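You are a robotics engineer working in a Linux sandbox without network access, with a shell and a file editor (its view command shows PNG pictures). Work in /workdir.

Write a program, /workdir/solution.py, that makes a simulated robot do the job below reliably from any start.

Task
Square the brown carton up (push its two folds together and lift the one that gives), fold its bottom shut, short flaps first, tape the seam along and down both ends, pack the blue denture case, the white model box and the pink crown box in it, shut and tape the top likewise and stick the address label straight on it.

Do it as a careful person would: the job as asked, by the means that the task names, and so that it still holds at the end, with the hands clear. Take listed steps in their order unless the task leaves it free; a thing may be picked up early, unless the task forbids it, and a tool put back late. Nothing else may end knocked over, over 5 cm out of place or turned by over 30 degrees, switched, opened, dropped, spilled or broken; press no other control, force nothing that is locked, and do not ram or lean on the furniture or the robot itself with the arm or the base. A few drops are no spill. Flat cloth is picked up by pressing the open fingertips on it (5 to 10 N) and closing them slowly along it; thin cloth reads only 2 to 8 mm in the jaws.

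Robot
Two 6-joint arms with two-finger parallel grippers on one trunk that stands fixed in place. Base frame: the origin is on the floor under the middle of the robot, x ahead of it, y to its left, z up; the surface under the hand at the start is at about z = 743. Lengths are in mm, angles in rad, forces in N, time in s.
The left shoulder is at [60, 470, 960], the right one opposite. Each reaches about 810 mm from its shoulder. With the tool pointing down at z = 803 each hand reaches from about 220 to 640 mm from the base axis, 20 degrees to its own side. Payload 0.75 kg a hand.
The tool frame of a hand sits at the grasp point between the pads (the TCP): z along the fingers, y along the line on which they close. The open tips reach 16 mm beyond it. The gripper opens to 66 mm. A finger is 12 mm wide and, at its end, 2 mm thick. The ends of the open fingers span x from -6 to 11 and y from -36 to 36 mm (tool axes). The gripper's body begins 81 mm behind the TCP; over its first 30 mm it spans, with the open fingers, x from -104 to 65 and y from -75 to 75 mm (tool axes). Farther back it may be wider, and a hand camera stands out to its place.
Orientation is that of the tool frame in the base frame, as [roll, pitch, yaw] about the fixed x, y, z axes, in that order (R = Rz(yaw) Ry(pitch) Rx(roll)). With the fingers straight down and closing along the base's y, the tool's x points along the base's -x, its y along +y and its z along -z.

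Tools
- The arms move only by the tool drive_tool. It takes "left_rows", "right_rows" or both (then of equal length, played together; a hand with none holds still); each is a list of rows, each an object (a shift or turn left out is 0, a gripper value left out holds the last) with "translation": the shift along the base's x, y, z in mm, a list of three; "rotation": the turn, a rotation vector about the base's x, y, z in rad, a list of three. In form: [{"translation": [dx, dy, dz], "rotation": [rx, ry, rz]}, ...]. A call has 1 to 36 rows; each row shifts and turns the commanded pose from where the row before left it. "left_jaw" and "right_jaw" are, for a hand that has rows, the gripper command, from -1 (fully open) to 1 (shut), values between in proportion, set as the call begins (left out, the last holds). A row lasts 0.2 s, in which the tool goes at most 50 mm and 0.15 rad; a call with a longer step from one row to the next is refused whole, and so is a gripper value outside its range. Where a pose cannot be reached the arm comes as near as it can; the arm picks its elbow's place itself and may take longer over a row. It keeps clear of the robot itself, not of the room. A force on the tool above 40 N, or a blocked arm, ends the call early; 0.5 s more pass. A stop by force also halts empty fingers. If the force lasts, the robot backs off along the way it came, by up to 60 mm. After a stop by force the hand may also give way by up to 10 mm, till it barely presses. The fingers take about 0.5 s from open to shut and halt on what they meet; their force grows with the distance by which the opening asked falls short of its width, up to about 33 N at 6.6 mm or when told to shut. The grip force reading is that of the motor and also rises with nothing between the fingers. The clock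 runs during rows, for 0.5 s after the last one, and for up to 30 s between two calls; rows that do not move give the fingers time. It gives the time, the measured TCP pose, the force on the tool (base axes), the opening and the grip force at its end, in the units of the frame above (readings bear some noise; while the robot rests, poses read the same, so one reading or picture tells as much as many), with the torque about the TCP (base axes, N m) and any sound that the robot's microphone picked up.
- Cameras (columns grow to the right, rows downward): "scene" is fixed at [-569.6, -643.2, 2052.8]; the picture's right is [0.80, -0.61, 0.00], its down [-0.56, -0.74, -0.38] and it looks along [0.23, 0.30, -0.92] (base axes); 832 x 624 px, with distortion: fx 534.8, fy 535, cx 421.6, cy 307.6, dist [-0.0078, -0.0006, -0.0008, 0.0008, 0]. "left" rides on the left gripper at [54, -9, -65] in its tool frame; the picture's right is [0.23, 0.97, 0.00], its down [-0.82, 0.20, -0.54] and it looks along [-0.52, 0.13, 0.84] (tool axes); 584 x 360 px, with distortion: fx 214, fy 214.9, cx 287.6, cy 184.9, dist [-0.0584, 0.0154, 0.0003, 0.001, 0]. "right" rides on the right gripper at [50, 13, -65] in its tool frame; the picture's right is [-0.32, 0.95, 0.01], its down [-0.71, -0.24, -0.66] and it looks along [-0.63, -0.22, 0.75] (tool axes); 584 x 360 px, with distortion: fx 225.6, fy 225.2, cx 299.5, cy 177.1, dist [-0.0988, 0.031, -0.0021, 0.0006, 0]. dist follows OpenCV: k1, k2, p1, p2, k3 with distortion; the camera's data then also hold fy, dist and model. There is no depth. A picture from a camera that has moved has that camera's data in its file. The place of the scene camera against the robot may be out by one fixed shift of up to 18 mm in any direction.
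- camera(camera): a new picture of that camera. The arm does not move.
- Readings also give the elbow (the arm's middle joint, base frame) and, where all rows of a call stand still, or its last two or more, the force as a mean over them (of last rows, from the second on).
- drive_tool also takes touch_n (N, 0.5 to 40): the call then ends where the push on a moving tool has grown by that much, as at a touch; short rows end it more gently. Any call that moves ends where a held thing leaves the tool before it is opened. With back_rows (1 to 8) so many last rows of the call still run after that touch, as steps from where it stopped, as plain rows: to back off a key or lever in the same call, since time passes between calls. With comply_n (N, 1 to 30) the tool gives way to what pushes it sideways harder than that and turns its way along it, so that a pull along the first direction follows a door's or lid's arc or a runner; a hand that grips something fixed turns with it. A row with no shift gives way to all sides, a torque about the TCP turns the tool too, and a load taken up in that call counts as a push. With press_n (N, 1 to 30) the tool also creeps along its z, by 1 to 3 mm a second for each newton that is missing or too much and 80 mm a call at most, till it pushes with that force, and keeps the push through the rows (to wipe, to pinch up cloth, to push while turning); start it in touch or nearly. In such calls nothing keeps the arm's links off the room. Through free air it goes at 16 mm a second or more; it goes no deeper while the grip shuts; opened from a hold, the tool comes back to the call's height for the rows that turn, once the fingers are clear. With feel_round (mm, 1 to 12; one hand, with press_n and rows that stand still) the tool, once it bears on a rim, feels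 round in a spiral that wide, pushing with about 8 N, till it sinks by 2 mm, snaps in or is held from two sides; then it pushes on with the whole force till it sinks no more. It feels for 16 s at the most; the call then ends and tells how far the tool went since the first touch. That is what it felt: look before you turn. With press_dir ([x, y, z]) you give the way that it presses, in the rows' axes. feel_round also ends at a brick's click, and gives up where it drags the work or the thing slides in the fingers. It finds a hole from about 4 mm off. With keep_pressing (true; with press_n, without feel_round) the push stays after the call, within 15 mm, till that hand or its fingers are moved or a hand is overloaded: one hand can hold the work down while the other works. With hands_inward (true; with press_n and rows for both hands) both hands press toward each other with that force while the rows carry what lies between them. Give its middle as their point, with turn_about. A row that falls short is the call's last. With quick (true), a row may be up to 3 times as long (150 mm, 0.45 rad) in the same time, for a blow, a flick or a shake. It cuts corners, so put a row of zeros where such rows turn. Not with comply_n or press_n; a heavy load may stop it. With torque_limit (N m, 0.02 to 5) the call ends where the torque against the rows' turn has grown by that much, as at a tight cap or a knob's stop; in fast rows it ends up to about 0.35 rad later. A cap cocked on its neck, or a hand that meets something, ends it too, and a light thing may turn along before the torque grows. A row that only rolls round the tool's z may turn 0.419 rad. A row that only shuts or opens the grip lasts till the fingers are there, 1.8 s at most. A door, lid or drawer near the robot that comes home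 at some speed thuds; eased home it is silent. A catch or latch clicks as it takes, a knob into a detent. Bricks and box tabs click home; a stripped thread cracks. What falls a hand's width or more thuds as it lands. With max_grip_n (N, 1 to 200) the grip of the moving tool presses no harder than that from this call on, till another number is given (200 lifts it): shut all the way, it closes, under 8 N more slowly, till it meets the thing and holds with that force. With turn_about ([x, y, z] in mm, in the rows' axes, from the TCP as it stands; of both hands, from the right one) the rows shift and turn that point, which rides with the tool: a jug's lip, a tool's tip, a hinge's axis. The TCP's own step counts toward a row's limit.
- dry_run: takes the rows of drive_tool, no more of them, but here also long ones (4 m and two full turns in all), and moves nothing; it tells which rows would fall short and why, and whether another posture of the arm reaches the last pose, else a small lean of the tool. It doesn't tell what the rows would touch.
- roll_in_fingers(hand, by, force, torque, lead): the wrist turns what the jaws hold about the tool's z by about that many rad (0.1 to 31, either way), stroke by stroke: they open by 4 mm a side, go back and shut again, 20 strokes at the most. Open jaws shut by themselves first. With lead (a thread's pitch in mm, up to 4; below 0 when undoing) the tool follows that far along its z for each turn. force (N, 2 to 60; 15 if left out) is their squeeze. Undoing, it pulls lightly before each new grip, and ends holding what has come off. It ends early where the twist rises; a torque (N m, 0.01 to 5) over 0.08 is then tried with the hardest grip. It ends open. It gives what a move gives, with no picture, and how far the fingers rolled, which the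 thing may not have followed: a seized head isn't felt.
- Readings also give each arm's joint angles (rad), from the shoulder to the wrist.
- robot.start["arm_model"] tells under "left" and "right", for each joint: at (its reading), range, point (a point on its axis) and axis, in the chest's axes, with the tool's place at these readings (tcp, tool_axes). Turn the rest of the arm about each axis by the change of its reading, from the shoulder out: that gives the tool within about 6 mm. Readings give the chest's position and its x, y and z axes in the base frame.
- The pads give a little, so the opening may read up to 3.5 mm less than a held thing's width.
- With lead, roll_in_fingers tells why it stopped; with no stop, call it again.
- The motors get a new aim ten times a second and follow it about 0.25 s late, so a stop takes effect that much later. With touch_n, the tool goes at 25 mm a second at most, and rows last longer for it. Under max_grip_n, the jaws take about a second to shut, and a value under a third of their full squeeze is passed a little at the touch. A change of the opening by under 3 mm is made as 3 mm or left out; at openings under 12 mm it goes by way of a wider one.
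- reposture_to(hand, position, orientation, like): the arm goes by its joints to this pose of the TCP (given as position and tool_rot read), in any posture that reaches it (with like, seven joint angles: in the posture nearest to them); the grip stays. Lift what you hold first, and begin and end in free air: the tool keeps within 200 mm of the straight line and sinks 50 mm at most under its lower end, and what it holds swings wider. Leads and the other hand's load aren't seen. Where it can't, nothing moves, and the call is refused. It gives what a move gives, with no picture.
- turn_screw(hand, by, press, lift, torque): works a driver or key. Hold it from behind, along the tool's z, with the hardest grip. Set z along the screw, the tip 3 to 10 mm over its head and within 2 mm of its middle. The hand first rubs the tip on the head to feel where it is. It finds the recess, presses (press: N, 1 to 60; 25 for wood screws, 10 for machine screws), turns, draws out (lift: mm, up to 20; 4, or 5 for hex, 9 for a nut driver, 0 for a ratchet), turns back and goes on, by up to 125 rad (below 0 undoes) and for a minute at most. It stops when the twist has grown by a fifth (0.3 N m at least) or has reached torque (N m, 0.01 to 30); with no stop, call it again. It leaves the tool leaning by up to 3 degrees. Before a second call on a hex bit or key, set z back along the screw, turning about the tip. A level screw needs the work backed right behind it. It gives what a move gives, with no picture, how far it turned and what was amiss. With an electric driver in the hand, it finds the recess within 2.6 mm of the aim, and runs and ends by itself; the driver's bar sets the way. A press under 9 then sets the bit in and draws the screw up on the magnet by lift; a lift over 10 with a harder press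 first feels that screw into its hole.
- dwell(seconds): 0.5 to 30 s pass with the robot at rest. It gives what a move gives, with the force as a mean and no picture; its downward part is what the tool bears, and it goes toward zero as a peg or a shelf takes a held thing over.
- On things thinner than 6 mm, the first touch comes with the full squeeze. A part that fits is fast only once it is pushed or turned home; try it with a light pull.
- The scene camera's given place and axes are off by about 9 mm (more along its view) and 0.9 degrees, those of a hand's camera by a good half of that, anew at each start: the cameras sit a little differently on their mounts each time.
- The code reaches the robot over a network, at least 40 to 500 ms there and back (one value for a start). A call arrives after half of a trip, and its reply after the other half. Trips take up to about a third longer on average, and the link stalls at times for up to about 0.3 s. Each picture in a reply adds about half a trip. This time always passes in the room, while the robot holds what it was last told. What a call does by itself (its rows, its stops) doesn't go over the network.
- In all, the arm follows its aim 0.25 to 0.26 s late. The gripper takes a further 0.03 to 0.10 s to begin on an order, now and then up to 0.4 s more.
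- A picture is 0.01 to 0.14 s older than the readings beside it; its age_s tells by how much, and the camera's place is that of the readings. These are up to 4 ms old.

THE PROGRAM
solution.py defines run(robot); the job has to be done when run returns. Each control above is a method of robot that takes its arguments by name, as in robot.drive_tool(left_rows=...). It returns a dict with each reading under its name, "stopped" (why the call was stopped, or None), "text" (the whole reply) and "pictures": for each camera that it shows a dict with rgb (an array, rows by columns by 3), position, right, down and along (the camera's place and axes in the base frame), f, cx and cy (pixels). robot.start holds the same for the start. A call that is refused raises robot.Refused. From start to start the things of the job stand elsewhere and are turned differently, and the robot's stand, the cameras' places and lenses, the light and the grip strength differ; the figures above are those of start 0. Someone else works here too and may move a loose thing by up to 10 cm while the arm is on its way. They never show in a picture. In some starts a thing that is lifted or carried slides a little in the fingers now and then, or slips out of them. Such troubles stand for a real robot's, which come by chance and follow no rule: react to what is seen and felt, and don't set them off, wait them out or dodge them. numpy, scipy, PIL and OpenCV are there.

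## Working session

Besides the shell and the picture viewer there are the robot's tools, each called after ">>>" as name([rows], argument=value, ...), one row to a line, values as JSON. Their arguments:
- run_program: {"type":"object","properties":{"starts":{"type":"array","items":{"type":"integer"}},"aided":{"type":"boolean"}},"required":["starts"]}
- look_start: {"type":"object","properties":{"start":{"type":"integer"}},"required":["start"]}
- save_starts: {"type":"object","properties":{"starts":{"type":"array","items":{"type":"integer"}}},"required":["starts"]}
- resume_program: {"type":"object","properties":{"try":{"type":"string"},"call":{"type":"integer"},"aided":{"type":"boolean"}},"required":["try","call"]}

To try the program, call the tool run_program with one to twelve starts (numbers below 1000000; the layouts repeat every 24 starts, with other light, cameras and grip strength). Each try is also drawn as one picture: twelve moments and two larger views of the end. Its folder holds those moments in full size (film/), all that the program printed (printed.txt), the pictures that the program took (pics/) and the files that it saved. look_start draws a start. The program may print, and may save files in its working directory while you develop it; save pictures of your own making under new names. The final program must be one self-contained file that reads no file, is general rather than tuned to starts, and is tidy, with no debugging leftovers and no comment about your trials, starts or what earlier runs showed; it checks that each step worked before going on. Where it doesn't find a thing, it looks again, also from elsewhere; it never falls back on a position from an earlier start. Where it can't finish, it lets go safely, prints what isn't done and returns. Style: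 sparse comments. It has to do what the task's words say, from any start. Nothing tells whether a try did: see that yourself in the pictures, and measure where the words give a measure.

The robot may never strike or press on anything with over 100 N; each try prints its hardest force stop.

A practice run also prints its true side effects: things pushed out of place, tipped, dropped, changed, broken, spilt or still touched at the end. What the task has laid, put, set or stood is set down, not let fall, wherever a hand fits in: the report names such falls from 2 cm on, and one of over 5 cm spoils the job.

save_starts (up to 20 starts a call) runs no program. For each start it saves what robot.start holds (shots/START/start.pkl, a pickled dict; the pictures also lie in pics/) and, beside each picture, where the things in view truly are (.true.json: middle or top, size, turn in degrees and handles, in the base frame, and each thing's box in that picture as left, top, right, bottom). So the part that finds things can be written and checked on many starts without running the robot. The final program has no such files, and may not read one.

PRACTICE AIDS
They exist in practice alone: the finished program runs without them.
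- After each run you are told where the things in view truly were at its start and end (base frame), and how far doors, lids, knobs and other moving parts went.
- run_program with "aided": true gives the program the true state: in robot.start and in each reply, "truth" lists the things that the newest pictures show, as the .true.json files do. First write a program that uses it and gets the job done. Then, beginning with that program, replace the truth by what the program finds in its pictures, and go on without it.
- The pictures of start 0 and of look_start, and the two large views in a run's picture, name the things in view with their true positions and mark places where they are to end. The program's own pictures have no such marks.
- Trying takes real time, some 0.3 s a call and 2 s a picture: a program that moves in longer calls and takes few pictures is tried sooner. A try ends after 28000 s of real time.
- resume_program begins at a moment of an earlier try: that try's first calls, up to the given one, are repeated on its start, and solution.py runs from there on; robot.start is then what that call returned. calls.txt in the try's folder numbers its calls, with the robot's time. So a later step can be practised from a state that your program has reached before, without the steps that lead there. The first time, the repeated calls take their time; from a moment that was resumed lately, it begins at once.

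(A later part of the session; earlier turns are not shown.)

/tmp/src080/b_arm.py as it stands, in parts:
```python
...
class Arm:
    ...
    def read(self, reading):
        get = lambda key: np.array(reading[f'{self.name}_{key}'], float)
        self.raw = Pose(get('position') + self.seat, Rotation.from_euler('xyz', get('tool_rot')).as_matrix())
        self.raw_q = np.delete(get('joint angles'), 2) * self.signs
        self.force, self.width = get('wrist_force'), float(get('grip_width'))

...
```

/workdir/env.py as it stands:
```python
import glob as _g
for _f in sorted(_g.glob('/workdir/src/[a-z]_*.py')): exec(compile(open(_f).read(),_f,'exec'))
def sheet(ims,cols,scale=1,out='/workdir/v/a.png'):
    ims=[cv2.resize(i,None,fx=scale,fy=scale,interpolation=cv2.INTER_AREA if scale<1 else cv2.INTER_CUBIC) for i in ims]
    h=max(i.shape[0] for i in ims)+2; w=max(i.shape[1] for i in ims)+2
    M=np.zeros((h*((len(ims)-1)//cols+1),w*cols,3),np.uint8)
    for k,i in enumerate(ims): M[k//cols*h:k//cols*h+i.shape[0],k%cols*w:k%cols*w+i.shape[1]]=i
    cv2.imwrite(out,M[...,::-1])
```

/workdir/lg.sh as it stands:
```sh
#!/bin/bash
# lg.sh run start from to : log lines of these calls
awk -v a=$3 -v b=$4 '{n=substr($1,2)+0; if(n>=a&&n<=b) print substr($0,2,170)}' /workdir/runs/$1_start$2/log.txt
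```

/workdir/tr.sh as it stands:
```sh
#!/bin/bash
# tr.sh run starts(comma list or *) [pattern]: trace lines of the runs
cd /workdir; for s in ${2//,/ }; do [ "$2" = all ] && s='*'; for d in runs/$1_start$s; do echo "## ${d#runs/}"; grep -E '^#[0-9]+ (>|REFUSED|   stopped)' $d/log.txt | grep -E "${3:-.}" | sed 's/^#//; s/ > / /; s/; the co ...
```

View /workdir/runs/080_start5/film.png

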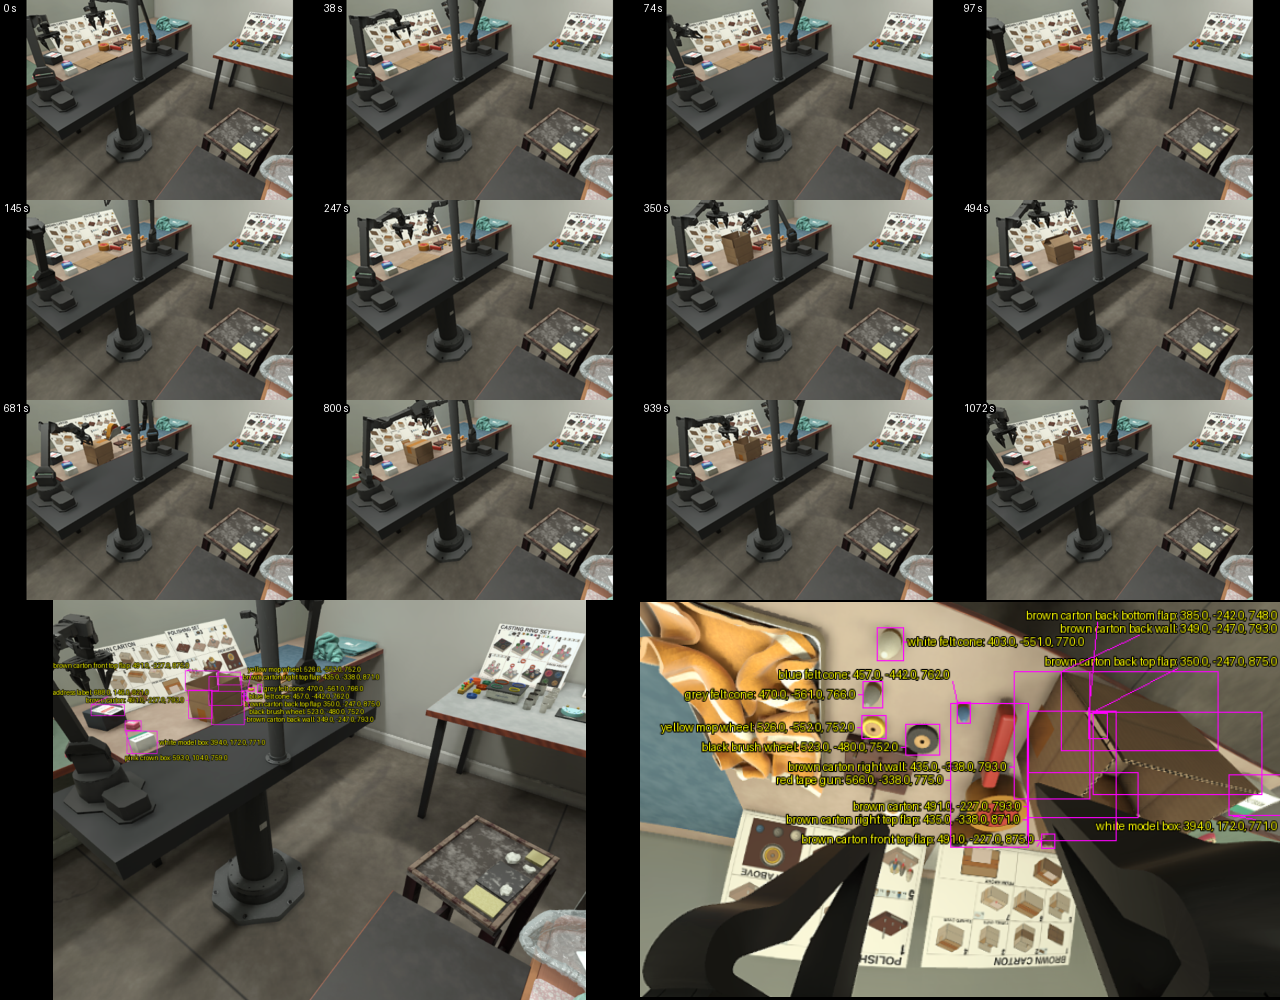

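```bash
cd /workdir && ./tr.sh 080 6 | cut -c1-170 | tail -22;  ./lg.sh 080 6 216 222; cat src/g_turn.py
```

```text
467 stick (-114, -43, -4) 1 0
468 up heard: rip, rip
481 held [ -5.   4.   0. 137.   1.   0.] 0.43 true swing 138 pry 0 h [ 4.  6. 17.]
482 lay 17 [67, 40]
483 trouble a thing has slipped out of the right hand ['lay_gun', 'reach', 'go', 'play', 'note', 'note']
491 see tape 604 -469 767 86 0.65 [([605.0, -499.0, 769.0], 85.0)]
496 c 341 -151 739 -87 0 90 90 90 90 0.53 C=[266, -151, 857] y-87 t90 fb=90 kb=90 lb=90 lw=89 rb=90
502 bare
502 == tape cpu 70
502 turn to [ 340. -200.] -88 12
511 trouble out of reach ['<lambda>', 'clamp', 'move']
527 c 341 -152 739 -87 -1 90 90 90 90 0.55 C=[266, -151, 857] y-87 t90 fb=90 kb=90 lb=90 lw=89 rb=90
527 turn to [ 340. -200.] -88 13
536 trouble out of reach ['<lambda>', 'clamp', 'move']
552 c 341 -152 739 -87 -1 90 90 90 90 0.54 C=[266, -151, 857] y-87 t90 fb=90 kb=90 lb=90 lw=89 rb=90
552 turn to [ 340. -200.] -88 13
561 trouble out of reach ['<lambda>', 'clamp', 'move']
577 c 341 -152 739 -87 -1 90 90 90 90 0.51 C=[266, -151, 857] y-87 t90 fb=90 kb=90 lb=90 lw=89 rb=90
577 turn to [ 340. -200.] -88 13
586 trouble out of reach ['<lambda>', 'clamp', 'move']
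602 c 341 -152 739 -87 -1 90 90 90 90 0.55 C=[266, -151, 857] y-87 t90 fb=90 kb=90 lb=90 lw=89 rb=90
602 FAILED lay_on_side the carton does not turn over ['lay_on_side:2254', 'turn:2248']
216 > see carton 301 -310 737 -106 88 0 0 0 0 0.65 C=[317, -238, 742] y-106 t0 lw=2
217 slide_flat:1429 L tip -188,-20,73 lag 2,-1,-8 push 0,0,0 F 2,-1,2 w60
218 slide_flat:1429 R tip 40,-5,71 lag -1,5,8 push 0,0,0 F -1,1,3 w60
219 slide_flat:1430 L tip -147,2,31 lag 1,0,-10 push 0,0,0 F -11,-8,3 w60 R tip 15,-3,17 lag -0,3,7 push 0,0,0 F 2,-2,2 w60
220    stopped in row 4 (right hand): the force on the tool passed its limit at 50 N (the readings are from after the stop); the commanded pose is now the measured one
220 slide_flat:1431 L tip -149,0,15 lag 2,2,-4 push 0,0,-5 F -4,-3,2 w60 R tip 14,-2,15 lag 1,2,-1 push 0,0,-5 F 0,-1,4 w60
220 > trouble stopped in row 4 (right hand): the force on the tool passed its limit at 50 N (the readings are from after the stop); the commanded pose is now the measured
221 attempt:1259 L tip -146,3,26 lag -2,-3,-9 push 0,0,0 F 5,4,-5 w60 R tip 14,-1,15 lag 0,-0,-1 push 0,0,0 F 0,0,-2 w60
222 attempt:1259 L tip -140,5,145 lag -7,-4,-19 push 0,0,0 F -1,-1,-4 w60 R tip 11,3,127 lag 3,-4,-2 push 0,0,0 F -1,1,-5 w60
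# ---------------------------------------------------------------- turning and sliding the carton

def inward(end, tilt, swing=0):
    """A tool that comes from one end of the carton and, if swung, from the robot's side."""
    return pointing(tilt, 90 + end * (90 - swing))


def clamp_pose(middle, end, grip, out=0, steeper=0):
    """Both fingertips against an end wall. They bear a load only if they meet it nearly head-on."""
    y, z, roll, tilt = grip
    return middle @ tip_at((end * (105 + out), y, z), rx(roll) @ inward(end, 90 - tilt - steeper), 3)


def clamping_way(stages, end, grip):
    return ([clamp_pose(stages[0], end, grip, 22, 16).raised(60), clamp_pose(stages[0], end, grip, 13, 4)]
            + [clamp_pose(stage, end, grip) for stage in stages]
            + [clamp_pose(stages[-1], end, grip, 15, 6), clamp_pose(stages[-1], end, grip, 32, 18).raised(90)])


def turning_grips(carton):
    place = (-44, 8) if not carton.lying else (-26, 43) if carton.lower else (-12, 44)
    return [(*place, roll, 12) for roll in ((74, 66, 82, 58, 90, 48) if carton.lying and carton.lower else (45, 60, 33))]


CLAMP = 36
YAWS = range(-94, -60, 6)


class Turning(Bench):
    def room_cost(self, placed, yaw, border=35, flaps=0):
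        outline = placed(rim_points(104, 74 + flaps / 2) - EY * flaps / 2)
        return (((yaw + 79) / 15) ** 2 + beyond(-self.table_room(placed(rim_points(104, 74))).min(1), -border, 8)
                + beyond(-self.elbow_room(outline, 'carton').min(1), -45, 12))

    def turning_spots(self, **room):
        return self.spots(lambda placed, yaw: self.room_cost(placed, yaw, 10, **room)
                          + beyond(distance(self.left, placed(NONE)[:, 0]), 640, 60)
                          + beyond(distance(self.right, placed(NONE)[:, 0]), 490, 35), YAWS)

    def work_spots(self):
        """Spots around the one at which the two arms have the most play for folding and taping."""
        return self.spots(lambda placed, yaw: self.room_cost(placed, yaw, 30) + ((yaw + 84) / 5) ** 2
                          + ((distance(self.left, placed(NONE)[:, 0]) - 678) / 22) ** 2
                          + ((distance(self.right, placed(NONE)[:, 0]) - 475) / 25) ** 2, range(-95, -74, 4))

    def standing_room(self, *spots):
        outlines = np.array([spot @ rim_points(104, 74) for spot in spots])
        return min(self.elbow_room(outlines, 'carton').min(), self.table_room(outlines).min() + 25)

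    def clamping_ways(self, stages, grips):
        found = self.both(lambda e: choose((clamping_way(stages, e, grip) for grip in grips),
                                           lambda way: self.margin({self.arms[e > 0]: way}, 'carton', gap=CLAMP)))
        return {arm: way for arm, (way, _) in found.items()}, min(margin for _, margin in found.values())

    def lifting_margin(self, spot):
        middle = spot.raised(self.carton.middle(np.zeros(5)).p[2])
        return self.clamping_ways([middle, middle.raised(55)], turning_grips(self.carton))[1]

    def plan_turn(self, carton, spot):
        grips = turning_grips(carton)
        near, far = HEIGHT / 2 + FLAP * (carton.flaps[NEAR] < 45), HEIGHT / 2 + FLAP * (not carton.lower)
        bulk = span((0, -74, -far - 1), (0, 74, near + 1)).corners @ rx(90 * carton.lying).T
        start = frame(carton.x) @ Pose(EX * sind(carton.x[4]) * grips[0][carton.lying])
        stages = [start.raised(carton.middle(carton.x).p[2] - self.floor)]
        for t, lift in [(0, 12), (0, 55)] + [(t, 55) for t in np.linspace(0, 1, 7)[1:]] + [(1, 12), (1, 0)]:
            stage = start.toward(spot, t) @ Pose(R=rx(-90 * t))
            stages.append(stage.raised(lift - (bulk @ stage.R[2]).min()))
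        ways, margin = self.clamping_ways(stages, grips)
        return ways, min(margin, 2 * self.standing_room(spot) - 20)

    def plan_slide(self, spot):
        top = WIDTH if self.carton.lying else self.carton.rim.p[2] - self.floor
        start = frame(self.carton.x) @ Pose(EX * sind(self.carton.x[4]) * 50 * self.carton.lying)
        stages = [start.toward(spot, t) for t in np.linspace(0, 1, 10)] + [spot]
        ways, margin = self.clamping_ways(stages, [(0, top - 21, 0, tilt) for tilt in (12, 22, 33, 48)])
        return ways, min(margin, self.standing_room(*stages) - min(self.standing_room(start) - 5, 3))

    def clamp(self, ways, gap):
        self.reach(ways, gap)
        self.move({arm: way[1] for arm, way in ways.items()})
        self.settle(*self.arms, within=2)
        self.move({arm: way[2] for arm, way in ways.items()}, 5)
        for first, last in ((2, 2), (3, 5), (6, 8), (9, 11), (12, 12)):
            squeeze = 6.5 * unit(ways[self.right][last].p - ways[self.left][last].p)
            self.move({arm: way[first:last + 1] for arm, way in ways.items()}, 6 if first == last else 15, hold=2 * (first == last),
                      pushes=self.both(lambda e: -e * squeeze))
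        self.press(self.both(lambda e: NONE))
        self.move({arm: way[13:] for arm, way in ways.items()}, 15)

    def turn_over(self, spots, later, gap):
        """Takes the carton between both hands and gives it a quarter turn away from the robot. Tells whether it turned."""
        spot, margin = choose(spots, lambda s: m - 50 if (m := later(s)) < 0 else min(m, self.plan_turn(self.carton, s)[1]))
        trace('turn to', spot.p[:2], round(spot.yaw), round(margin))
        outcomes = self.carton.turned(spot), self.carton
        self.attempt(lambda: self.clamp(self.plan_turn(self.carton, spot)[0], gap))
        self.things['carton'] += outcomes[0].blocks(outcomes[0].x)
        views = self.look(outcomes[0].middle(outcomes[0].x).p, self.arms, 370)
        self.carton, _ = choose(outcomes, lambda carton: carton.find(views, None, self.floor)[1], 0.5)
        self.locate_carton()
        return self.carton is outcomes[0]

    def slide_for(self, spots, margin, levels):
        """Slides the carton to a better spot while its margin for the next step is too small."""
        for enough in levels:
            here = margin(frame(self.carton.x))
            if here >= enough:
                return
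            spot, better = choose(spots(), lambda s: min(margin(s), 4 * self.plan_slide(s)[1]), 18)
            trace('turn to', 'slide', spot.p[:2], round(spot.yaw), round(here), round(better))
            if better < here + 3:
                return
            if self.attempt(lambda: self.clamp(self.plan_slide(spot)[0], 56)):
                self.put(self.carton, changed(self.carton.x, range(4), (*spot.p, spot.yaw)))
            self.locate_carton()
```

```bash
cd /workdir && cat src/f_bench.py; cat src/h_square.py
```

```text
# ---------------------------------------------------------------- the bench

SURVEY = ((330, 400, 1040, 0, 0, 0), (280, 390, 1000, 30, -35, 0), (400, 330, 950, 38, -30, 0), (300, 260, 1000, 10, 0, -50),
          (290, 130, 1060, 5, -10, 0), (230, -30, 1000, 35, -35, 0), (330, 20, 1020, 20, -50, -25), (430, -110, 960, 48, -45, 0),
          (430, -30, 1110, 45, -50, -20), (420, 130, 1050, 15, -85, 0), (570, 200, 1110, 35, -55, 20), (450, 330, 1190, 25, -35, 0),
          (440, 300, 1060, 25, -85, 30), (480, 280, 1180, 60, -50, 175), (400, 180, 1040, 50, -90, 170), (480, -40, 1000, 55, -35, 170),
          (350, 20, 1060, 45, -25, 150), (340, 260, 1050, 45, -10, 160))
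AREA = (130, -720), (820, 470)
SURE = 0.4


def distance(arm, points):
    return norm((points - arm.shoulder)[..., :2], axis=-1)


def beyond(value, limit, scale):
    return (np.maximum(value - limit, 0) / scale) ** 2


def choose(options, margin, enough=8, most=60):
    """The first option with enough margin, or else the best one."""
    best = -np.inf, None
    for option in itertools.islice(options, most):
        best = max(best, (margin(option), option), key=lambda b: b[0])
        if best[0] >= enough:
            break
    return best[::-1]


class Bench(Rig):
    """Knows where the things are and where there is room for them."""

    def __init__(self, robot):
        super().__init__(robot)
        self.carton, self.gun, self.label = Carton(), Gun(), Label()
        self.boxes = [Box('blue denture case', (83, 57, 38), 8, 'blue', 'white', (0.625, 0.425, 0)),
                      Box('white model box', (78, 54, 46), 0, 'white', 'green', (1, 0.3, 0.35)),
                      Box('pink crown box', (45, 37, 25), 4.5, 'pink', 'white', (0.74, 0.415, 0))]
        self.floor, self.space, self.gun_home = BENCH, None, None
        self.things['table'] = [span((0, -1000, 0), (1000, 1000, BENCH + 160)), span((570, -1000, 0), (1000, 1000, BENCH + 290))]

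    def both(self, way):
        """The values of way for the carton's left end (-1) and its right end (1), by arm."""
        return {self.left: way(-1), self.right: way(1)}

    def pictures(self, *arms):
        self.note(self.robot.dwell(seconds=0.5), [])
        return [View(self, arm, self.robot.camera(camera=arm.name)['pictures'][arm.name]) for arm in arms]

    def station(self, arm, x=300, y=480, z=1060, tilt=0, bearing=0, roll=0):
        self.reach({arm: [Pose((x, y * arm.side, z), pointing(tilt, bearing * arm.side, roll * arm.side))]})

    def tour(self, shift):
        views = []
        for arm in self.arms:
            self.station(self.other(arm))
            for station in SURVEY:
                self.station(arm, *station + shift * vec(20, -40, 15, 0, 10, 15))
                views += self.pictures(arm)
        return views

    def survey(self):
        things = [self.carton, self.gun, self.label] + self.boxes
        views = [View(self, arm, self.robot.start['pictures'][arm.name]) for arm in self.arms]
        for attempt in range(2):
            views += self.tour(attempt)
            for gate in (0.2, 0.012):
                cloud = calibrate(self.arms, views, gate)
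            for arm in self.arms:
                balance(arm, views)
            for thing in things:
                if self.accept(thing, *thing.find(views[-2 * len(SURVEY):], AREA, self.floor)) and thing is self.carton:
                    self.floor = thing.x[2]
            missing = [thing.name for thing in things if thing.x is None]
            if not missing:
                break
        else:
            raise Failed('not found: ' + ', '.join(missing))
        self.gun_home = self.gun.x
        self.things['feeder'] = [self.label.feeder]
        self.things['table'] = [span((0, -1000, 0), (1000, 1000, self.floor))]
        cloud = np.column_stack([cloud, np.full(len(cloud), 20)])
        self.things['clutter'] = [cloud[(clearance(cloud[:, None], self.around()) > 0) & (cloud[:, 2] < self.floor + 290)]]
        self.map_table(views)

    def accept(self, thing, x, score):
        if score > SURE:
            self.put(thing, x)
        return score > SURE

    def put(self, thing, x):
        thing.x, self.things[thing.name] = x, thing.blocks(x)

    def map_table(self, views):
        points, bare, seen = grid(*AREA, 5, self.floor), 0, 0
        border = frame(self.carton.x) @ rim_points(195, 140)
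        for view in views:
            tones, inside = view.pick(view.tone, border)
            if inside.mean() > 0.4:
                tone, inside_all = view.pick(cv2.blur(view.tone, (3, 3)), points)
                bare += inside_all & (norm((tone - np.median(tones[inside], axis=0)) / (0.4, 0.14, 0.14), axis=-1) < 1)
                seen += inside_all
        covers = [block for thing in self.boxes + [self.carton, self.gun] for block in self.things[thing.name]]
        free = (bare > 0.35 * seen) | (np.min([block.distance(points) for block in covers], axis=0) < 12)
        free = ndimage.binary_opening(ndimage.binary_closing(free, iterations=2), iterations=2)
        self.space = 5 * (ndimage.distance_transform_edt(free) - ndimage.distance_transform_edt(~free))

    def elbow_room(self, points, *but):
        """How far points on the table lie from the things on it."""
        balls = np.concatenate([points + 15 * UP, np.zeros(points.shape[:-1] + (1,))], -1)
        return clearance(balls[..., None, :], self.around('table', 'clutter', *but))

    def table_room(self, points):
        column, row = np.moveaxis((points[..., :2] - AREA[0]) / 5, -1, 0)
        return ndimage.map_coordinates(self.space, [row, column], order=1, cval=-99)

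    def spots(self, cost, yaws, cell=20):
        """Frames on the table, the cheapest first. The cost gets a function that places points in all frames."""
        cells = grid((240, -320), (640, 300), cell, self.floor).reshape(-1, 1, 3)
        costs = np.array([cost(lambda points: cells + np.reshape(points, (-1, 3)) @ rz(yaw).T, yaw) for yaw in yaws])
        for k, i in zip(*np.unravel_index(np.argsort(costs, axis=None), costs.shape)):
            yield Pose(cells[i, 0], rz(yaws[k]))

    def margin(self, ways, *but, gap=None):
        return min(arm.plan(poses, self.around(*but), gap)[0] for arm, poses in ways.items())

    def look(self, target, arms, away, attempt=0, slopes=(58, 48, 38)):
        arms = [arm for arm in arms if distance(arm, target) < 850] or arms[:1]
        for arm in arms:
            others = self.obstacles(arm)
            bearing = heading(target - arm.shoulder) + arm.side * (0, 35, -30)[attempt % 3]
            options = (looking(arm, target, bearing + arm.side * b, slope, away + more)
                       for more in (0, 50, 100, 170) for b in (0, 25, -25) for slope in slopes)
            self.reach({arm: [choose(options, lambda pose: arm.plan([pose], others, OPEN)[0], 20)[0]]}, OPEN)
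        return self.pictures(*arms)

    def locate(self, thing, arms=None, height=0, away=300, reach=150):
        """Looks at a thing anew, from further sides until it is found."""
        views, arms = [], arms or [min(self.free_arms(), key=lambda arm: distance(arm, thing.x[:3]))]
        for attempt in range(3):
            views += self.look(thing.x[:3] + UP * height, arms, away + 30 * attempt, attempt)
            if len(views) > 1 and self.accept(thing, *thing.find(views, (thing.x - reach, thing.x + reach), self.floor)):
                return views
        raise Failed(f'the {thing.name} is not to be seen')

    def search(self, thing):
        """Looks for a thing near its last place and then all over the table."""
        with contextlib.suppress(Failed):
            return self.locate(thing)
        views = [view for arm in self.free_arms() for y in (0, 350) for attempt in range(2)
                 for view in self.look(vec(450, y * arm.side, self.floor), [arm], 430, attempt)]
        self.put(thing, thing.find(views, AREA, self.floor)[0])
        return self.locate(thing)

    def confirm(self, thing, arm):
        """Makes sure from close by that a thing has not been moved."""
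        outline = Outline(thing.blocks, thing.x, self.pictures(arm), step=4)
        if not self.accept(thing, *outline.refine(thing.x, (2, 2, 0, 2), (4, 3, 2, 1.5, 1))):
            raise Failed(f'the {thing.name} is not where it was')

    def attempt(self, step):
        """Tells whether the step got through, and takes the hands back if not."""
        try:
            step()
        except Failed as trouble:
            trace('trouble', trouble, [f.name for f in traceback.extract_tb(trouble.__traceback__)[1:]])
            with contextlib.suppress(Failed):
                self.back_off()
            return False
        return True

    def locate_carton(self):
        return self.locate(self.carton, self.free_arms(), self.carton.middle(self.carton.x).p[2] - self.floor, 370, 300)


# ---------------------------------------------------------------- squaring

def fold_pose(flat, end, slope=0, slide=0, back=0, lift=0):
    """Fingertips at a fold of the lying carton whose end walls have risen to the slope."""
    if end > 0:
        return flat @ tip_at((30 + slide + back + WIDTH * cosd(slope), 0, lift + max(7.6, 3 + WIDTH * sind(slope))),
                             inward(end, 20), -2)
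    tilt = np.interp(slope, (35, 50, 65, 85), (20, 25, 33, 47))
    return flat @ tip_at((slide - back - 170, 0, lift + 10 * sind(tilt) - 0.5), inward(end, tilt), -2)


RISE = ((24, 0, 13), (36, 0.12, 9), (50, 0.33, 7), (65, 0.62, 5), (85, 1, 3.5))
SKEW = 16


class Squaring(Turning):
    def squaring_ways(self, flat, slide):
        ways = self.both(lambda e: [fold_pose(flat, e, back=7, lift=70), fold_pose(flat, e, back=7)]
                         + [fold_pose(flat, e, slope, part * slide) for slope, part, _ in RISE])
        ways[self.right] += [fold_pose(flat, 1, slope, slide) for slope in (110, 135)]
        return ways

    def squaring_margin(self, option):
        (flat, slide), ways = option, self.squaring_ways(*option)
        spring = max(norm(arm.spring(arm.ik(way[1])[0], flat.R[:, 0] * 16)) for arm, way in ways.items())
        margin = min(self.margin(ways, 'carton', 'table', gap=30) + 4, 60 - spring)
        return margin if margin < 4 else min(margin, max(self.lifting_margin(flat @ Pose(EX * (slide - 55))) + 4, 4))

    def squaring_cost(self, placed, yaw):
        moved = norm(placed(rim_points(170, 115)) - frame(self.carton.x) @ rim_points(170, 115), axis=-1).mean(1)
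        left, right = (distance(arm, placed((x, 0, 0))[:, 0]) for arm, x in zip(self.arms, (-170, 170)))
        return (moved / 60 + beyond(left, 560, 60) + beyond(right, 410, 40) + ((yaw + 85) / 25) ** 2
                + beyond(-self.table_room(placed(rim_points(185, 85) + 30 * EY)).min(1), 0, 6)
                + beyond(-self.elbow_room(placed(rim_points(170, 115)), 'carton').min(1), -10, 8)
                + beyond(-self.elbow_room(placed(rim_points(215, 25)), 'carton').min(1), -10, 12))

    def slide_flat(self, goal):
        """Draws the flat carton over the table under the fingertips of both hands."""
        start = frame(self.carton.x)
        stages, hands = filled([start, goal], 25, 0.15), {}
        way = lambda hand: [(start @ hand).ahead(-70)] + [stage @ hand for stage in stages]
        for arm in self.arms:
            end = -arm.side
            options = (tip_at((-65 + 85 * end, 0, 10 + 2 * end), inward(end, tilt, swing), 8)
                       for tilt in (20, 30, 40) for swing in (0, 30, 60, -25))
            hands[arm] = choose(options, lambda hand: self.margin({arm: way(hand)}, 'carton', 'table', gap=60), 10)[0]
        self.reach({arm: way(hand) for arm, hand in hands.items()}, 60)
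        self.move({arm: (start @ hand).raised(10) for arm, hand in hands.items()})
        self.move({arm: start @ hand for arm, hand in hands.items()}, 4, pushes=self.both(lambda e: -5 * UP), hold=1)
        self.move({arm: [s @ hand for s in stages] for arm, hand in hands.items()}, 8, hold=2,
                  pushes={arm: 2.5 * unit((goal @ hand).p - (start @ hand).p) - 5 * UP for arm, hand in hands.items()})
        self.press(self.both(lambda e: -3 * UP))
        self.lift(70)
        self.put(self.carton, vec(*goal.p, goal.yaw, *self.carton.x[4:]))

    def make_room(self):
        """Brings the flat carton to where both hands can push its folds. Returns how far it may slide as it rises."""
        for attempt in range(4):
            here = frame(self.carton.x)
            (_, slide), margin = choose(((here, s) for s in (120, 80, 40, 15)), self.squaring_margin, 6)
            if margin >= 6 - 3 * attempt or attempt == 3:
                break
            options = ((spot, s) for spot in self.spots(self.squaring_cost, range(-110, -40, 8), 15) for s in (100, 30))
            (goal, _), better = choose(options, self.squaring_margin, 10, 80)
            if better < margin + 3:
                break
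            self.slide_flat(goal)
            self.locate_carton()
        return slide

    def unfold(self, notch):
        """Pushes the folds together, lifts the right one and bends the walls past square so that they stay."""
        left, right = self.arms
        risen = 90 - self.carton.x[4]
        slide = self.make_room() if risen < 10 else 0
        flat = frame(self.carton.x) @ Pose(EX * WIDTH / 2 * (1 - cosd(risen)))
        along, level = flat.R[:, 0], {-1: flat.raised(2), 1: flat}
        folds = lambda *how, **more: self.both(lambda e: fold_pose(level[e], e, *how, **more))
        if risen < 10:
            self.reach(self.squaring_ways(flat, slide), 30)
            self.move(folds(back=7, lift=16))
            self.settle(left, right)
            self.move(self.both(lambda e: fold_pose(flat, e, back=7, lift=-2.6 * (e + 1))), 4,
                      pushes=self.both(lambda e: -4 * UP), hold=2)
            for end, arm in ((-1, left), (1, right)):
                level[end] = flat.raised(arm.pose.p[2] - fold_pose(flat, end).p[2] + notch * (end > 0))
            self.move(folds(back=7), 4, pushes=self.both(lambda e: NONE))
            self.settle(right, within=0.6)
            self.move(folds(back=-1), 2)
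            self.press({left: 17 * along - 2 * UP, right: -15 * along}, 3)
            self.move({right: right.goal.raised(20)}, 5)
        else:
            self.reach({arm: [pose.raised(80), pose] for arm, pose in folds(risen, back=20).items()}, 30)
            self.move(folds(risen, back=12))
            self.settle(left, right)
            self.move(folds(risen), 4)
        for slope, part, force in (stage for stage in RISE if stage[0] > risen):
            diagonal = flat.R @ vec(LENGTH + WIDTH * cosd(slope), 0, WIDTH * sind(slope))
            push = unit(diagonal) * force
            self.move(folds(slope, part * slide), 7, pushes={left: push * (1, 1, 0), right: -push})
            apart = norm(right.pose @ (-2, 0, 16) - left.pose @ (-2, 0, 16))
            if abs(apart - norm(diagonal)) > 9 + 6 * (slope < 30):
                trace('unfold failed', slope, round(apart - norm(diagonal), 1))
                self.move({right: folds(slide=part * slide)[right]} if slope < 40 else {}, 7, pushes=self.both(lambda e: NONE))
                self.move({arm: arm.goal.shifted(-12 * arm.side * along) for arm in self.arms}, 4, gaps=self.both(lambda e: 40))
                return self.lift(90)
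        for slope, down, over in ((88, 10, 2), (100, 9, 2.5), (115, 7, 2.5), (138, 4, 4.5), (120, 3, 1.5), (106, 2, 0.5)):
            self.move({right: folds(slope, slide)[right]}, 10, hold=2 * (slope in (88, 138)),
                      pushes={right: flat.R @ ry(-slope) @ vec(-down, 0, over)})
            if slope == 88:
                self.move({left: folds(85, slide, 15, 8)[left]}, 5, pushes={left: NONE}, gaps={left: 40})
                self.move({left: [folds(85, slide, 50, 140)[left], folds(85, slide, 230, 190)[left]]})
        self.move({right: [right.goal.ahead(-15), right.goal.ahead(-70)]}, 10, pushes={right: NONE})
        self.put(self.carton, vec(*flat @ (slide - 60, 0, 0), flat.yaw, 8, 0, 0, 0, 0))

    def square(self):
        self.locate_carton()
        for notch in (3.4, 2.4, 4.4, 3.4, 5.5, 1.5, 3.4, 4.4):
            self.attempt(lambda: self.unfold(notch))
            self.locate_carton()
            if self.carton.x[4] < SKEW:
                return
        raise Failed('the folds do not give')
```

```bash
cd /workdir && ./lg.sh 080 6 503 514; ./lg.sh 080 6 481 490; ./lg.sh 080 16 137 153; ./lg.sh 080 23 137 153
```

```text
503 clamp:1345 L tip -171,37,52 lag 2,-5,-9 push 0,0,0 F 1,1,4 w36
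504 clamp:1345 L tip -138,-7,32 lag 1,-1,-7 push 0,0,0 F 1,-1,3 w36
505 clamp:1345 L tip -128,-43,31 lag 1,-1,-7 push 0,0,0 F 2,0,3 w36
506 clamp:1345 R tip 358,72,74 lag -0,2,-8 push 0,0,0 F -0,1,2 w36
507 clamp:1345 R tip 307,96,54 lag -2,1,6 push 0,0,0 F -1,1,2 w36
508 clamp:1345 R tip 128,-46,19 lag -2,2,5 push 0,0,0 F -0,0,2 w36
509 clamp:1346 L tip -118,-42,-28 lag 0,-3,-8 push 0,0,0 F -4,-3,3 w36 R tip 121,-47,-39 lag -3,2,3 push 0,0,0 F -1,-2,4 w36
510    left hand out of reach, approached as far as the arm can: row 1 (row 1: the arm would meet the robot's body; short by 4.0 mm and 0.0 rad)
510 clamp:1347 L tip -118,-42,-32 lag 0,-2,-4 push 0,0,0 F -6,-2,4 w36 R tip 118,-43,-37 lag 0,-1,1 push 0,0,0 F 1,-2,-6 w36
511    left hand out of reach, approached as far as the arm can: row 1 (row 1: the arm would meet the robot's body; short by 7.0 mm and 0.017 rad)
511 clamp:1348 L tip -118,-43,-32 lag 13,-1,-5 push 0,0,0 F -4,-3,4 w36 R tip 113,-43,-39 lag -8,-1,2 push 0,0,0 F 1,-3,2 w36
511 > trouble out of reach ['<lambda>', 'clamp', 'move']
512 attempt:1259 L tip -118,-42,-32 lag -0,-1,-0 push 0,0,0 F -5,-2,4 w40 R tip 122,-43,-45 lag -8,0,6 push 0,0,0 F -1,3,-6 w40
513 attempt:1259 L tip -116,-43,77 lag -2,1,1 push 0,0,0 F -1,-0,-5 w40 R tip 123,-45,67 lag -9,2,4 push 0,0,0 F -1,-0,-4 w40
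514 look:1225 L tip -95,-10,72 lag -0,1,2 push 0,0,0 F -8,-2,0 w66
481 > held [ -5.   4.   0. 137.   1.   0.] 0.43 true swing 138 pry 0 h [ 4.  6. 17.]
482 guide:1753 R tip 103,-4,315 lag 0,0,6 push 0,0,0 F 1,-3,-10 w22
482 > lay 17 [67, 40]
483    heard: thud | stopped in row 14 (right hand): the held thing left the tool; the commanded pose is now the measured one
483 > trouble a thing has slipped out of the right hand ['lay_gun', 'reach', 'go', 'play', 'note', 'note']
484 attempt:1259 L tip -104,-196,271 lag 0,-1,-3 push 0,0,0 F -9,1,-7 w66 R tip 288,130,344 lag 1,-0,-3 push 0,0,0 F -1,1,-3 w40
485 attempt:1259 L tip -183,-180,409 lag 5,-3,-7 push 0,0,0 F 1,0,-4 w66 R tip 289,129,461 lag -0,0,-10 push 0,0,0 F 1,-4,-6 w40
486 look:1225 R tip 389,15,59 lag 0,1,-7 push 0,0,0 F -1,1,2 w66
489 look:1225 R tip 330,35,85 lag 1,1,-8 push 0,0,0 F 1,-5,-1 w66
137 > see carton 348 -228 744 -77 88 0 0 0 0 0.58 C=[335, -159, 749] y-77 t0 lw=2
138 unfold:1462 L tip -180,-3,76 lag -1,3,-5 push 0,0,0 F 2,-0,3 w30
139 unfold:1462 R tip 180,-1,74 lag 1,1,2 push 0,0,0 F -2,-5,2 w30
140 unfold:1463 L tip -178,-1,25 lag -3,1,-6 push 0,0,0 F 2,0,2 w30 R tip 179,-2,20 lag 2,2,2 push 0,0,0 F -1,1,2 w30
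141 unfold:1464 L tip -182,0,19 lag 1,-0,1 push 0,0,0 F 3,-1,2 w30 R tip 181,0,21 lag -0,-0,1 push 0,0,0 F 1,-0,-4 w30
142 unfold:1464 R tip 182,1,22 lag -1,-1,-0 push 0,0,0 F -1,-1,-3 w30
143 unfold:1465 L tip -185,-0,5 lag 4,0,-3 push 0,0,-4 F -14,-4,18 w30 R tip 183,0,3 lag -1,-0,-3 push 0,0,-4 F -0,-3,12 w30
144 unfold:1469 L tip -182,2,7 lag 1,-2,-2 push 0,0,0 F -4,-1,-1 w30 R tip 183,0,8 lag -2,-0,-1 push 0,0,0 F -0,-0,-4 w30
145 unfold:1470 R tip 183,2,8 lag -1,-2,-1 push 0,0,0 F 1,0,-3 w30
146 unfold:1470 R tip 181,2,7 lag 1,-2,0 push 0,0,0 F -1,-5,2 w30
147 unfold:1470 R tip 179,-2,6 lag 2,1,1 push 0,0,0 F -1,1,2 w30
148 unfold:1471 L tip -176,4,5 lag 3,-4,-0 push 0,0,0 F -14,-3,7 w30 R tip 173,-2,4 lag 0,2,2 push 0,0,0 F 2,5,-3 w30
149 unfold:1472 L tip -176,-0,5 lag 2,0,-1 push 17,0,-2 F -27,-1,-1 w30 R tip 172,-3,4 lag 1,3,3 push -15,-0,0 F 19,2,0 w30
150 unfold:1473 R tip 171,-1,25 lag 2,1,2 push -15,-0,0 F 19,1,-4 w30
151 unfold:1482 L tip -176,-2,5 lag 2,1,-0 push 13,0,0 F -4,2,1 w30 R tip 167,-1,60 lag -4,1,-0 push -13,-0,-2 F 19,-1,-2 w30
152    stopped in row 4 (left hand): the force on the tool passed its limit at 40 N (the readings are from after the stop); the commanded pose is now the measured one
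152 unfold:1482 L tip -172,0,5 lag 12,-0,-0 push 9,0,0 F 5,2,3 w30 R tip 169,4,77 lag -6,-3,7 push -9,-0,-2 F 2,-0,3 w30
152 > trouble stopped in row 4 (left hand): the force on the tool passed its limit at 40 N (the readings are from after the stop); the commanded pose is now the measured 
153 attempt:1259 L tip -171,1,6 lag -0,-0,-1 push 0,0,0 F 7,1,-5 w40 R tip 169,4,77 lag -1,-1,-0 push 0,0,0 F 3,3,-2 w40
137 > see carton 404 -109 736 -87 88 0 0 0 0 0.68 C=[398, -42, 736] y-87 t0 lw=2
138 unfold:1462 L tip -180,-0,73 lag -1,0,-2 push 0,0,0 F 1,0,2 w30
139 unfold:1462 R tip 180,-2,75 lag 1,2,1 push 0,0,0 F -1,1,3 w30
140 unfold:1463 L tip -181,-1,20 lag 0,1,-0 push 0,0,0 F -0,-0,2 w30 R tip 181,-1,20 lag 0,1,2 push 0,0,0 F -2,1,3 w30
141 unfold:1464 R tip 180,-1,20 lag 1,1,2 push 0,0,0 F -2,5,-4 w30
142 unfold:1464 R tip 182,1,23 lag -1,-1,-1 push 0,0,0 F -1,-1,-4 w30
143 unfold:1464 R tip 182,1,23 lag -1,-1,-1 push 0,0,0 F -2,6,-4 w30
144 unfold:1465 L tip -183,-2,4 lag 2,2,-2 push 0,0,-4 F -6,-6,12 w29 R tip 184,-5,2 lag -3,4,-1 push 0,0,-4 F 6,-10,17 w28
145 unfold:1469 L tip -180,2,8 lag -1,-2,-4 push 0,0,0 F -1,-2,-2 w30 R tip 182,-0,6 lag -1,0,-0 push 0,0,0 F 0,-0,-4 w30
146 unfold:1470 R tip 180,2,7 lag 1,-2,-1 push 0,0,0 F 0,0,-4 w30
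147 unfold:1470 R tip 180,1,6 lag 1,-0,-1 push 0,0,0 F 0,-4,2 w30
148 unfold:1470 R tip 180,1,6 lag 1,-1,-1 push 0,0,0 F 0,-4,3 w30
149 unfold:1471 L tip -174,2,6 lag 1,-2,-2 push 0,0,0 F -7,-5,3 w30 R tip 175,1,5 lag -2,-1,0 push 0,0,0 F 2,-5,3 w30
150 unfold:1472 L tip -133,-39,14 lag -39,39,-11 push 17,-0,-2 F -0,0,-5 w30 R tip 133,-17,8 lag 40,16,-2 push -15,0,0 F 1,-3,-2 w30
151 unfold:1473 R tip 133,-15,29 lag 40,15,-3 push -15,0,0 F -0,1,-5 w30
152 unfold:1482 L tip -143,-27,14 lag -31,27,-10 push 13,0,0 F 6,5,-3 w30 R tip 129,-14,60 lag 33,14,-2 push -13,-0,-2 F 1,-0,-5 w30
152 > unfold failed 24 -64.7
153 unfold:1486 L tip -159,-9,13 lag -15,9,-9 push 0,0,0 F 7,1,10 w30 R tip 174,-2,5 lag 0,2,1 push 0,0,0 F -1,1,3 w30
```

```bash
cd /workdir && ls runs/080_start16/film; sed -n 148,160p runs/080_start16/calls.txt; cat > /tmp/f.py <<'E'
import sys,glob,cv2,numpy as np
fs=sorted(glob.glob('/workdir/runs/%s/film/*'%sys.argv[1]))
for f in fs: print(f, cv2.imread(f).shape)
E
python3 /tmp/f.py 080_start16 | tail -3; ls runs/080_start16/pics | tail -14
```

```text
00_0s.png
01_17s.png
02_40s.png
03_59s.png
04_76s.png
05_101s.png
06_125s.png
07_158s.png
08_189s.png
09_257s.png
10_323s.png
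11_371s.png
148 311.8 s drive_tool
149 313.5 s drive_tool
150 315.4 s drive_tool
151 317.4 s drive_tool
152 319.1 s drive_tool
153 320.7 s drive_tool
154 322.9 s drive_tool
155 324.6 s drive_tool
156 329.5 s drive_tool
157 330.9 s dwell
158 331.3 s camera
159 331.9 s camera
160 340.3 s drive_tool
/workdir/runs/080_start16/film/09_257s.png (400, 640, 3)
/workdir/runs/080_start16/film/10_323s.png (400, 640, 3)
/workdir/runs/080_start16/film/11_371s.png (400, 640, 3)
169_right.json
169_right.png
192_left.json
192_left.png
193_right.json
193_right.png
199_left.json
199_left.png
200_right.json
200_right.png
205_left.json
205_left.png
206_right.json
206_right.png
```

```bash
cd /workdir && cat > /tmp/f.py <<'E'
exec(open('env.py').read())
import glob
rd=lambda f: cv2.imread(f)[...,::-1]
d='runs/080_start16/'
ims=[rd(d+'film/10_323s.png'),rd(d+'film/11_371s.png')]+[rd(f) for f in sorted(glob.glob(d+'pics/*.png'))[-8:-4]]
sheet(ims,2)
E
python3 /tmp/f.py
```

```text
(no output)
```

View /workdir/v/a.png

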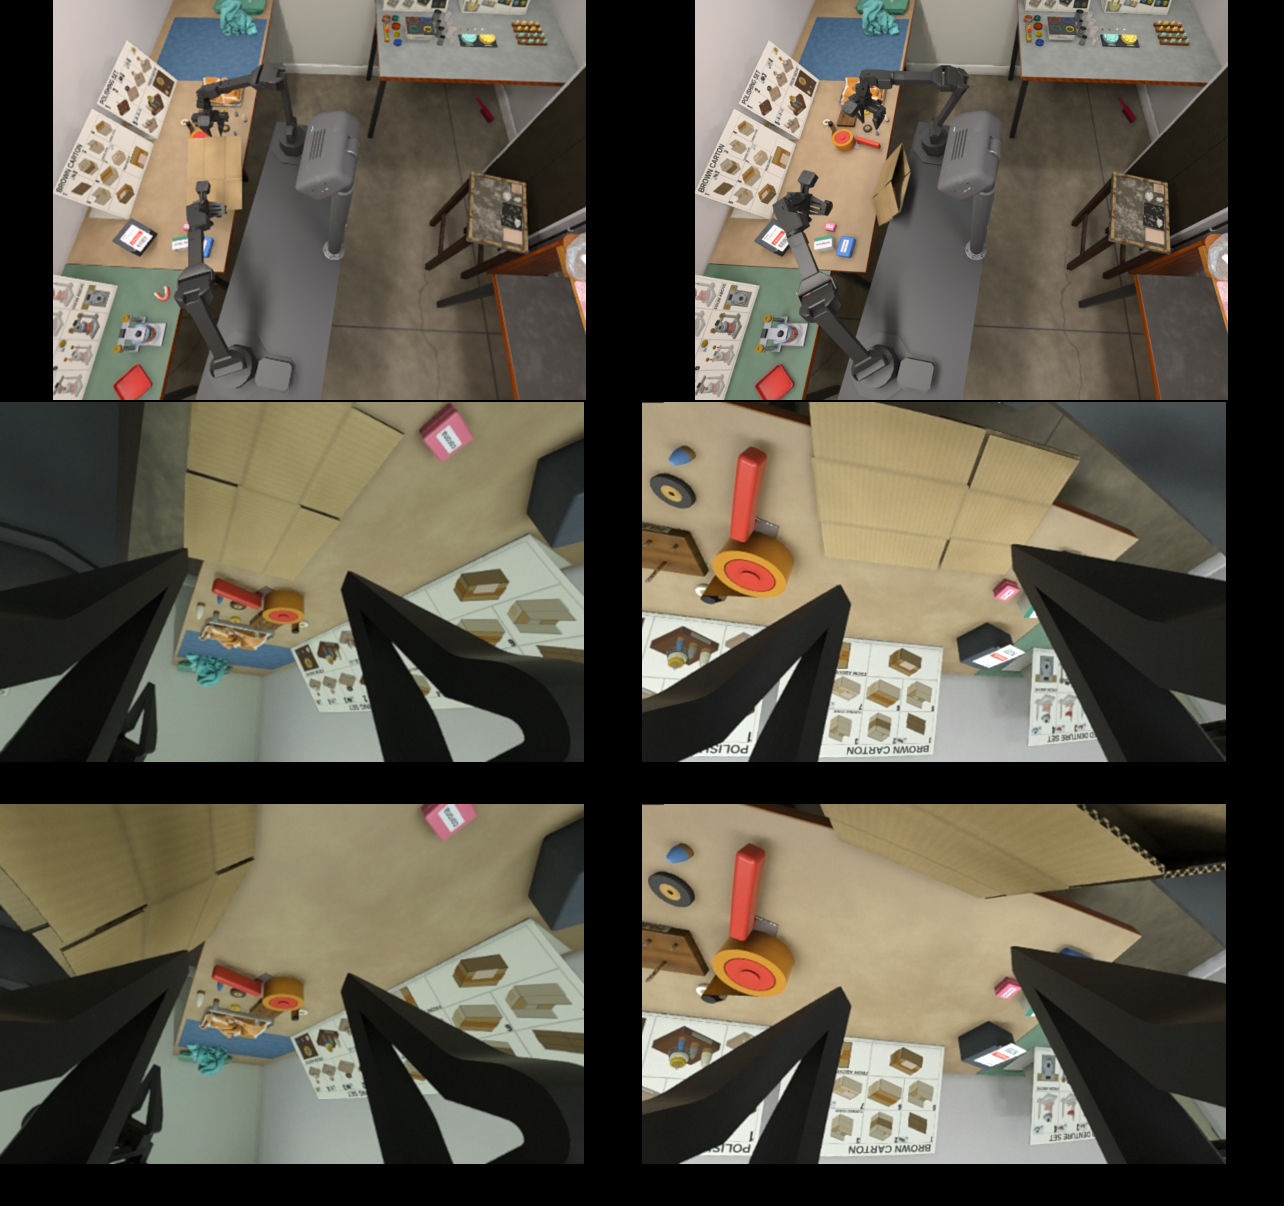

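```bash
cd /workdir && for d in runs/080_start* runs/076_start*; do echo "## $d"; grep -E 'unfold:' $d/log.txt | grep -E 'push (17|13|9),-?[0-9],-?[0-9]|push -15' | sed -E 's/unfold:[0-9]+ //; s/ w[0-9]+//g; s/push ([-0-9]+),[-0-9]+,[-0-9]+/p\1/g; s/F ([-0-9]+),[-0-9]+,[-0-9]+/F\1/g; s/lag ([-0-9]+),[-0-9]+,[-0-9]+/lag\1/g; s/tip //g' | grep ' L ' | cut -c6- | tr '\n' '|' | cut -c1-260; echo; done
```

```text
## runs/080_start0
L -174,-1,4 lag1 p17 F-17 R 174,-1,6 lag-1 p-15 F24|L -175,-2,3 lag0 p13 F0 R 162,-0,60 lag0 p-13 F17|L -162,1,3 lag2 p9 F-29 R 160,1,86 lag2 p-9 F9|

## runs/080_start10
L -174,0,2 lag1 p17 F-17 R 175,3,8 lag-2 p-15 F21|L -173,-3,2 lag-1 p13 F-6 R 164,4,63 lag-2 p-13 F17|L -163,1,2 lag3 p9 F-21 R 159,2,88 lag3 p-9 F9|

## runs/080_start11
L -175,-1,4 lag2 p17 F-25 R 174,-1,8 lag-0 p-15 F20|L -176,0,3 lag2 p13 F-11 R 160,1,62 lag2 p-13 F17|L -168,-1,3 lag3 p9 F-24 R 154,2,87 lag3 p-9 F9|

## runs/080_start16
L -176,-0,5 lag2 p17 F-27 R 172,-3,4 lag1 p-15 F19|L -176,-2,5 lag2 p13 F-4 R 167,-1,60 lag-4 p-13 F19|L -172,0,5 lag12 p9 F5 R 169,4,77 lag-6 p-9 F2|

## runs/080_start18
L -175,1,4 lag1 p17 F-21 R 174,3,7 lag-1 p-15 F23|L -175,-1,3 lag1 p13 F-6 R 163,0,61 lag-1 p-13 F20|L -162,-0,3 lag2 p9 F-18 R 161,-0,88 lag1 p-9 F11|

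## runs/080_start19
L -174,2,4 lag1 p17 F-20 R 174,1,7 lag-1 p-15 F20|L -173,-1,4 lag-1 p13 F-5 R 163,0,61 lag-0 p-13 F17|L -163,1,4 lag3 p9 F-20 R 159,0,86 lag2 p-9 F9|

## runs/080_start20
L -174,3,4 lag1 p17 F-16 R 174,-2,5 lag-0 p-15 F20|L -174,2,4 lag0 p13 F1 R 169,-0,58 lag-7 p-13 F19|L -172,4,4 lag7 p9 F-36 R 166,1,85 lag-8 p-9 F16|L -174,2,5 lag0 p17 F-16 R 174,-1,5 lag-1 p-15 F21|L -175,2,5 lag1 p13 F-10 R 168,-0,59 lag-6 p-13 F20|L -172,

## runs/080_start21
L -173,-3,5 lag-0 p17 F-19 R 175,2,5 lag-2 p-15 F20|L -173,-4,5 lag-1 p13 F-8 R 163,0,58 lag-1 p-13 F18|L -162,-1,5 lag2 p9 F-19 R 160,-0,84 lag2 p-9 F10|

## runs/080_start23
L -133,-39,14 lag-39 p17 F-0 R 133,-17,8 lag40 p-15 F1|L -143,-27,14 lag-31 p13 F6 R 129,-14,60 lag33 p-13 F1|L -174,1,4 lag1 p17 F-17 R 175,1,4 lag-1 p-15 F20|L -174,1,4 lag-1 p13 F-9 R 163,0,58 lag-1 p-13 F18|L -162,2,4 lag2 p9 F-21 R 159,-1,85 lag2 p-9 F10|

## runs/080_start5
L -172,-0,4 lag-1 p17 F-21 R 177,-2,3 lag-3 p-15 F21|L -172,-2,4 lag-2 p13 F-8 R 164,1,61 lag-1 p-13 F17|L -162,1,3 lag2 p9 F-23 R 161,-1,84 lag1 p-9 F10|

## runs/080_start6
L -175,-1,6 lag1 p17 F-25 R 175,-0,6 lag-2 p-15 F21|L -174,-4,6 lag-1 p13 F-6 R 164,4,60 lag-1 p-13 F18|L -168,-3,5 lag3 p9 F-22 R 155,3,85 lag2 p-9 F10|

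## runs/080_start8
L -173,1,6 lag0 p17 F-20 R 174,0,6 lag-1 p-15 F21|L -172,-1,5 lag-2 p13 F-10 R 164,-1,59 lag-2 p-13 F18|L -162,1,5 lag2 p9 F-18 R 161,-1,85 lag1 p-9 F9|

## runs/076_start0
L -173,1,4 lag-0 p17 F-28 R 175,0,7 lag-2 p-15 F21|L -174,-0,3 lag-1 p13 F-5 R 163,2,60 lag-1 p-13 F19|L -161,2,3 lag2 p9 F-27 R 161,1,86 lag1 p-9 F10|

## runs/076_start10
L -174,-4,2 lag0 p17 F-19 R 176,-0,6 lag-2 p-15 F22|L -173,-5,2 lag-1 p13 F-7 R 163,1,61 lag-1 p-13 F18|L -164,-0,2 lag4 p9 F-23 R 159,1,86 lag3 p-9 F9|

## runs/076_start11
L -173,-1,3 lag0 p17 F-18 R 174,-2,7 lag-1 p-15 F21|L -174,-0,3 lag-0 p13 F-3 R 161,2,61 lag1 p-13 F17|L -162,-1,3 lag2 p9 F-24 R 159,2,87 lag3 p-9 F8|

## runs/076_start13
L -174,3,4 lag1 p17 F-15 R 173,3,8 lag0 p-15 F21|L -174,3,4 lag-0 p13 F-6 R 163,1,60 lag-0 p-13 F16|L -163,3,5 lag3 p9 F-19 R 160,-0,86 lag2 p-9 F9|

## runs/076_start15
L -174,2,5 lag1 p17 F-23 R 175,3,7 lag-1 p-15 F21|L -174,1,5 lag-0 p13 F-5 R 163,2,60 lag-1 p-13 F18|L -163,4,5 lag4 p9 F-23 R 159,1,84 lag3 p-9 F10|

## runs/076_start17
L -148,-28,18 lag-25 p17 F-2 R 124,-10,7 lag49 p-15 F1|L -153,-21,16 lag-20 p13 F8 R 121,-11,56 lag41 p-13 F1|L -175,2,3 lag1 p17 F-16 R 175,-1,2 lag-1 p-15 F21|L -175,2,3 lag0 p13 F-7 R 163,-1,57 lag-1 p-13 F18|L -163,3,3 lag3 p9 F-23 R 159,2,84 lag3 p-9 F10|

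## runs/076_start2
L -173,-2,3 lag-0 p17 F-21 R 176,2,8 lag-3 p-15 F21|L -173,-2,3 lag-1 p13 F-9 R 163,1,62 lag-1 p-13 F18|L -163,1,3 lag3 p9 F-19 R 159,-1,87 lag3 p-9 F10|

## runs/076_start22
L -175,0,6 lag2 p17 F-26 R 174,1,7 lag-0 p-15 F21|L -174,-1,5 lag-0 p13 F-9 R 163,-1,58 lag-1 p-13 F20|L -163,0,5 lag4 p9 F-16 R 158,-3,86 lag4 p-9 F9|

## runs/076_start5
L -173,-2,3 lag-0 p17 F-19 R 175,-1,4 lag-2 p-15 F21|L -173,-2,3 lag-1 p13 F-5 R 163,-0,61 lag-0 p-13 F16|L -162,1,3 lag2 p9 F-22 R 160,0,86 lag2 p-9 F10|

## runs/076_start6

## runs/076_start7
L -173,-0,6 lag-0 p17 F-24 R 175,3,7 lag-1 p-15 F21|L -172,-1,6 lag-2 p13 F-6 R 163,1,58 lag-1 p-13 F17|L -161,-1,6 lag1 p9 F-20 R 161,1,84 lag1 p-9 F9|

## runs/076_start8
L -173,3,5 lag-0 p17 F-17 R 175,1,5 lag-1 p-15 F22|L -173,0,5 lag-2 p13 F-10 R 164,1,58 lag-2 p-13 F18|L -162,1,5 lag2 p9 F-17 R 160,0,85 lag2 p-9 F9|
```

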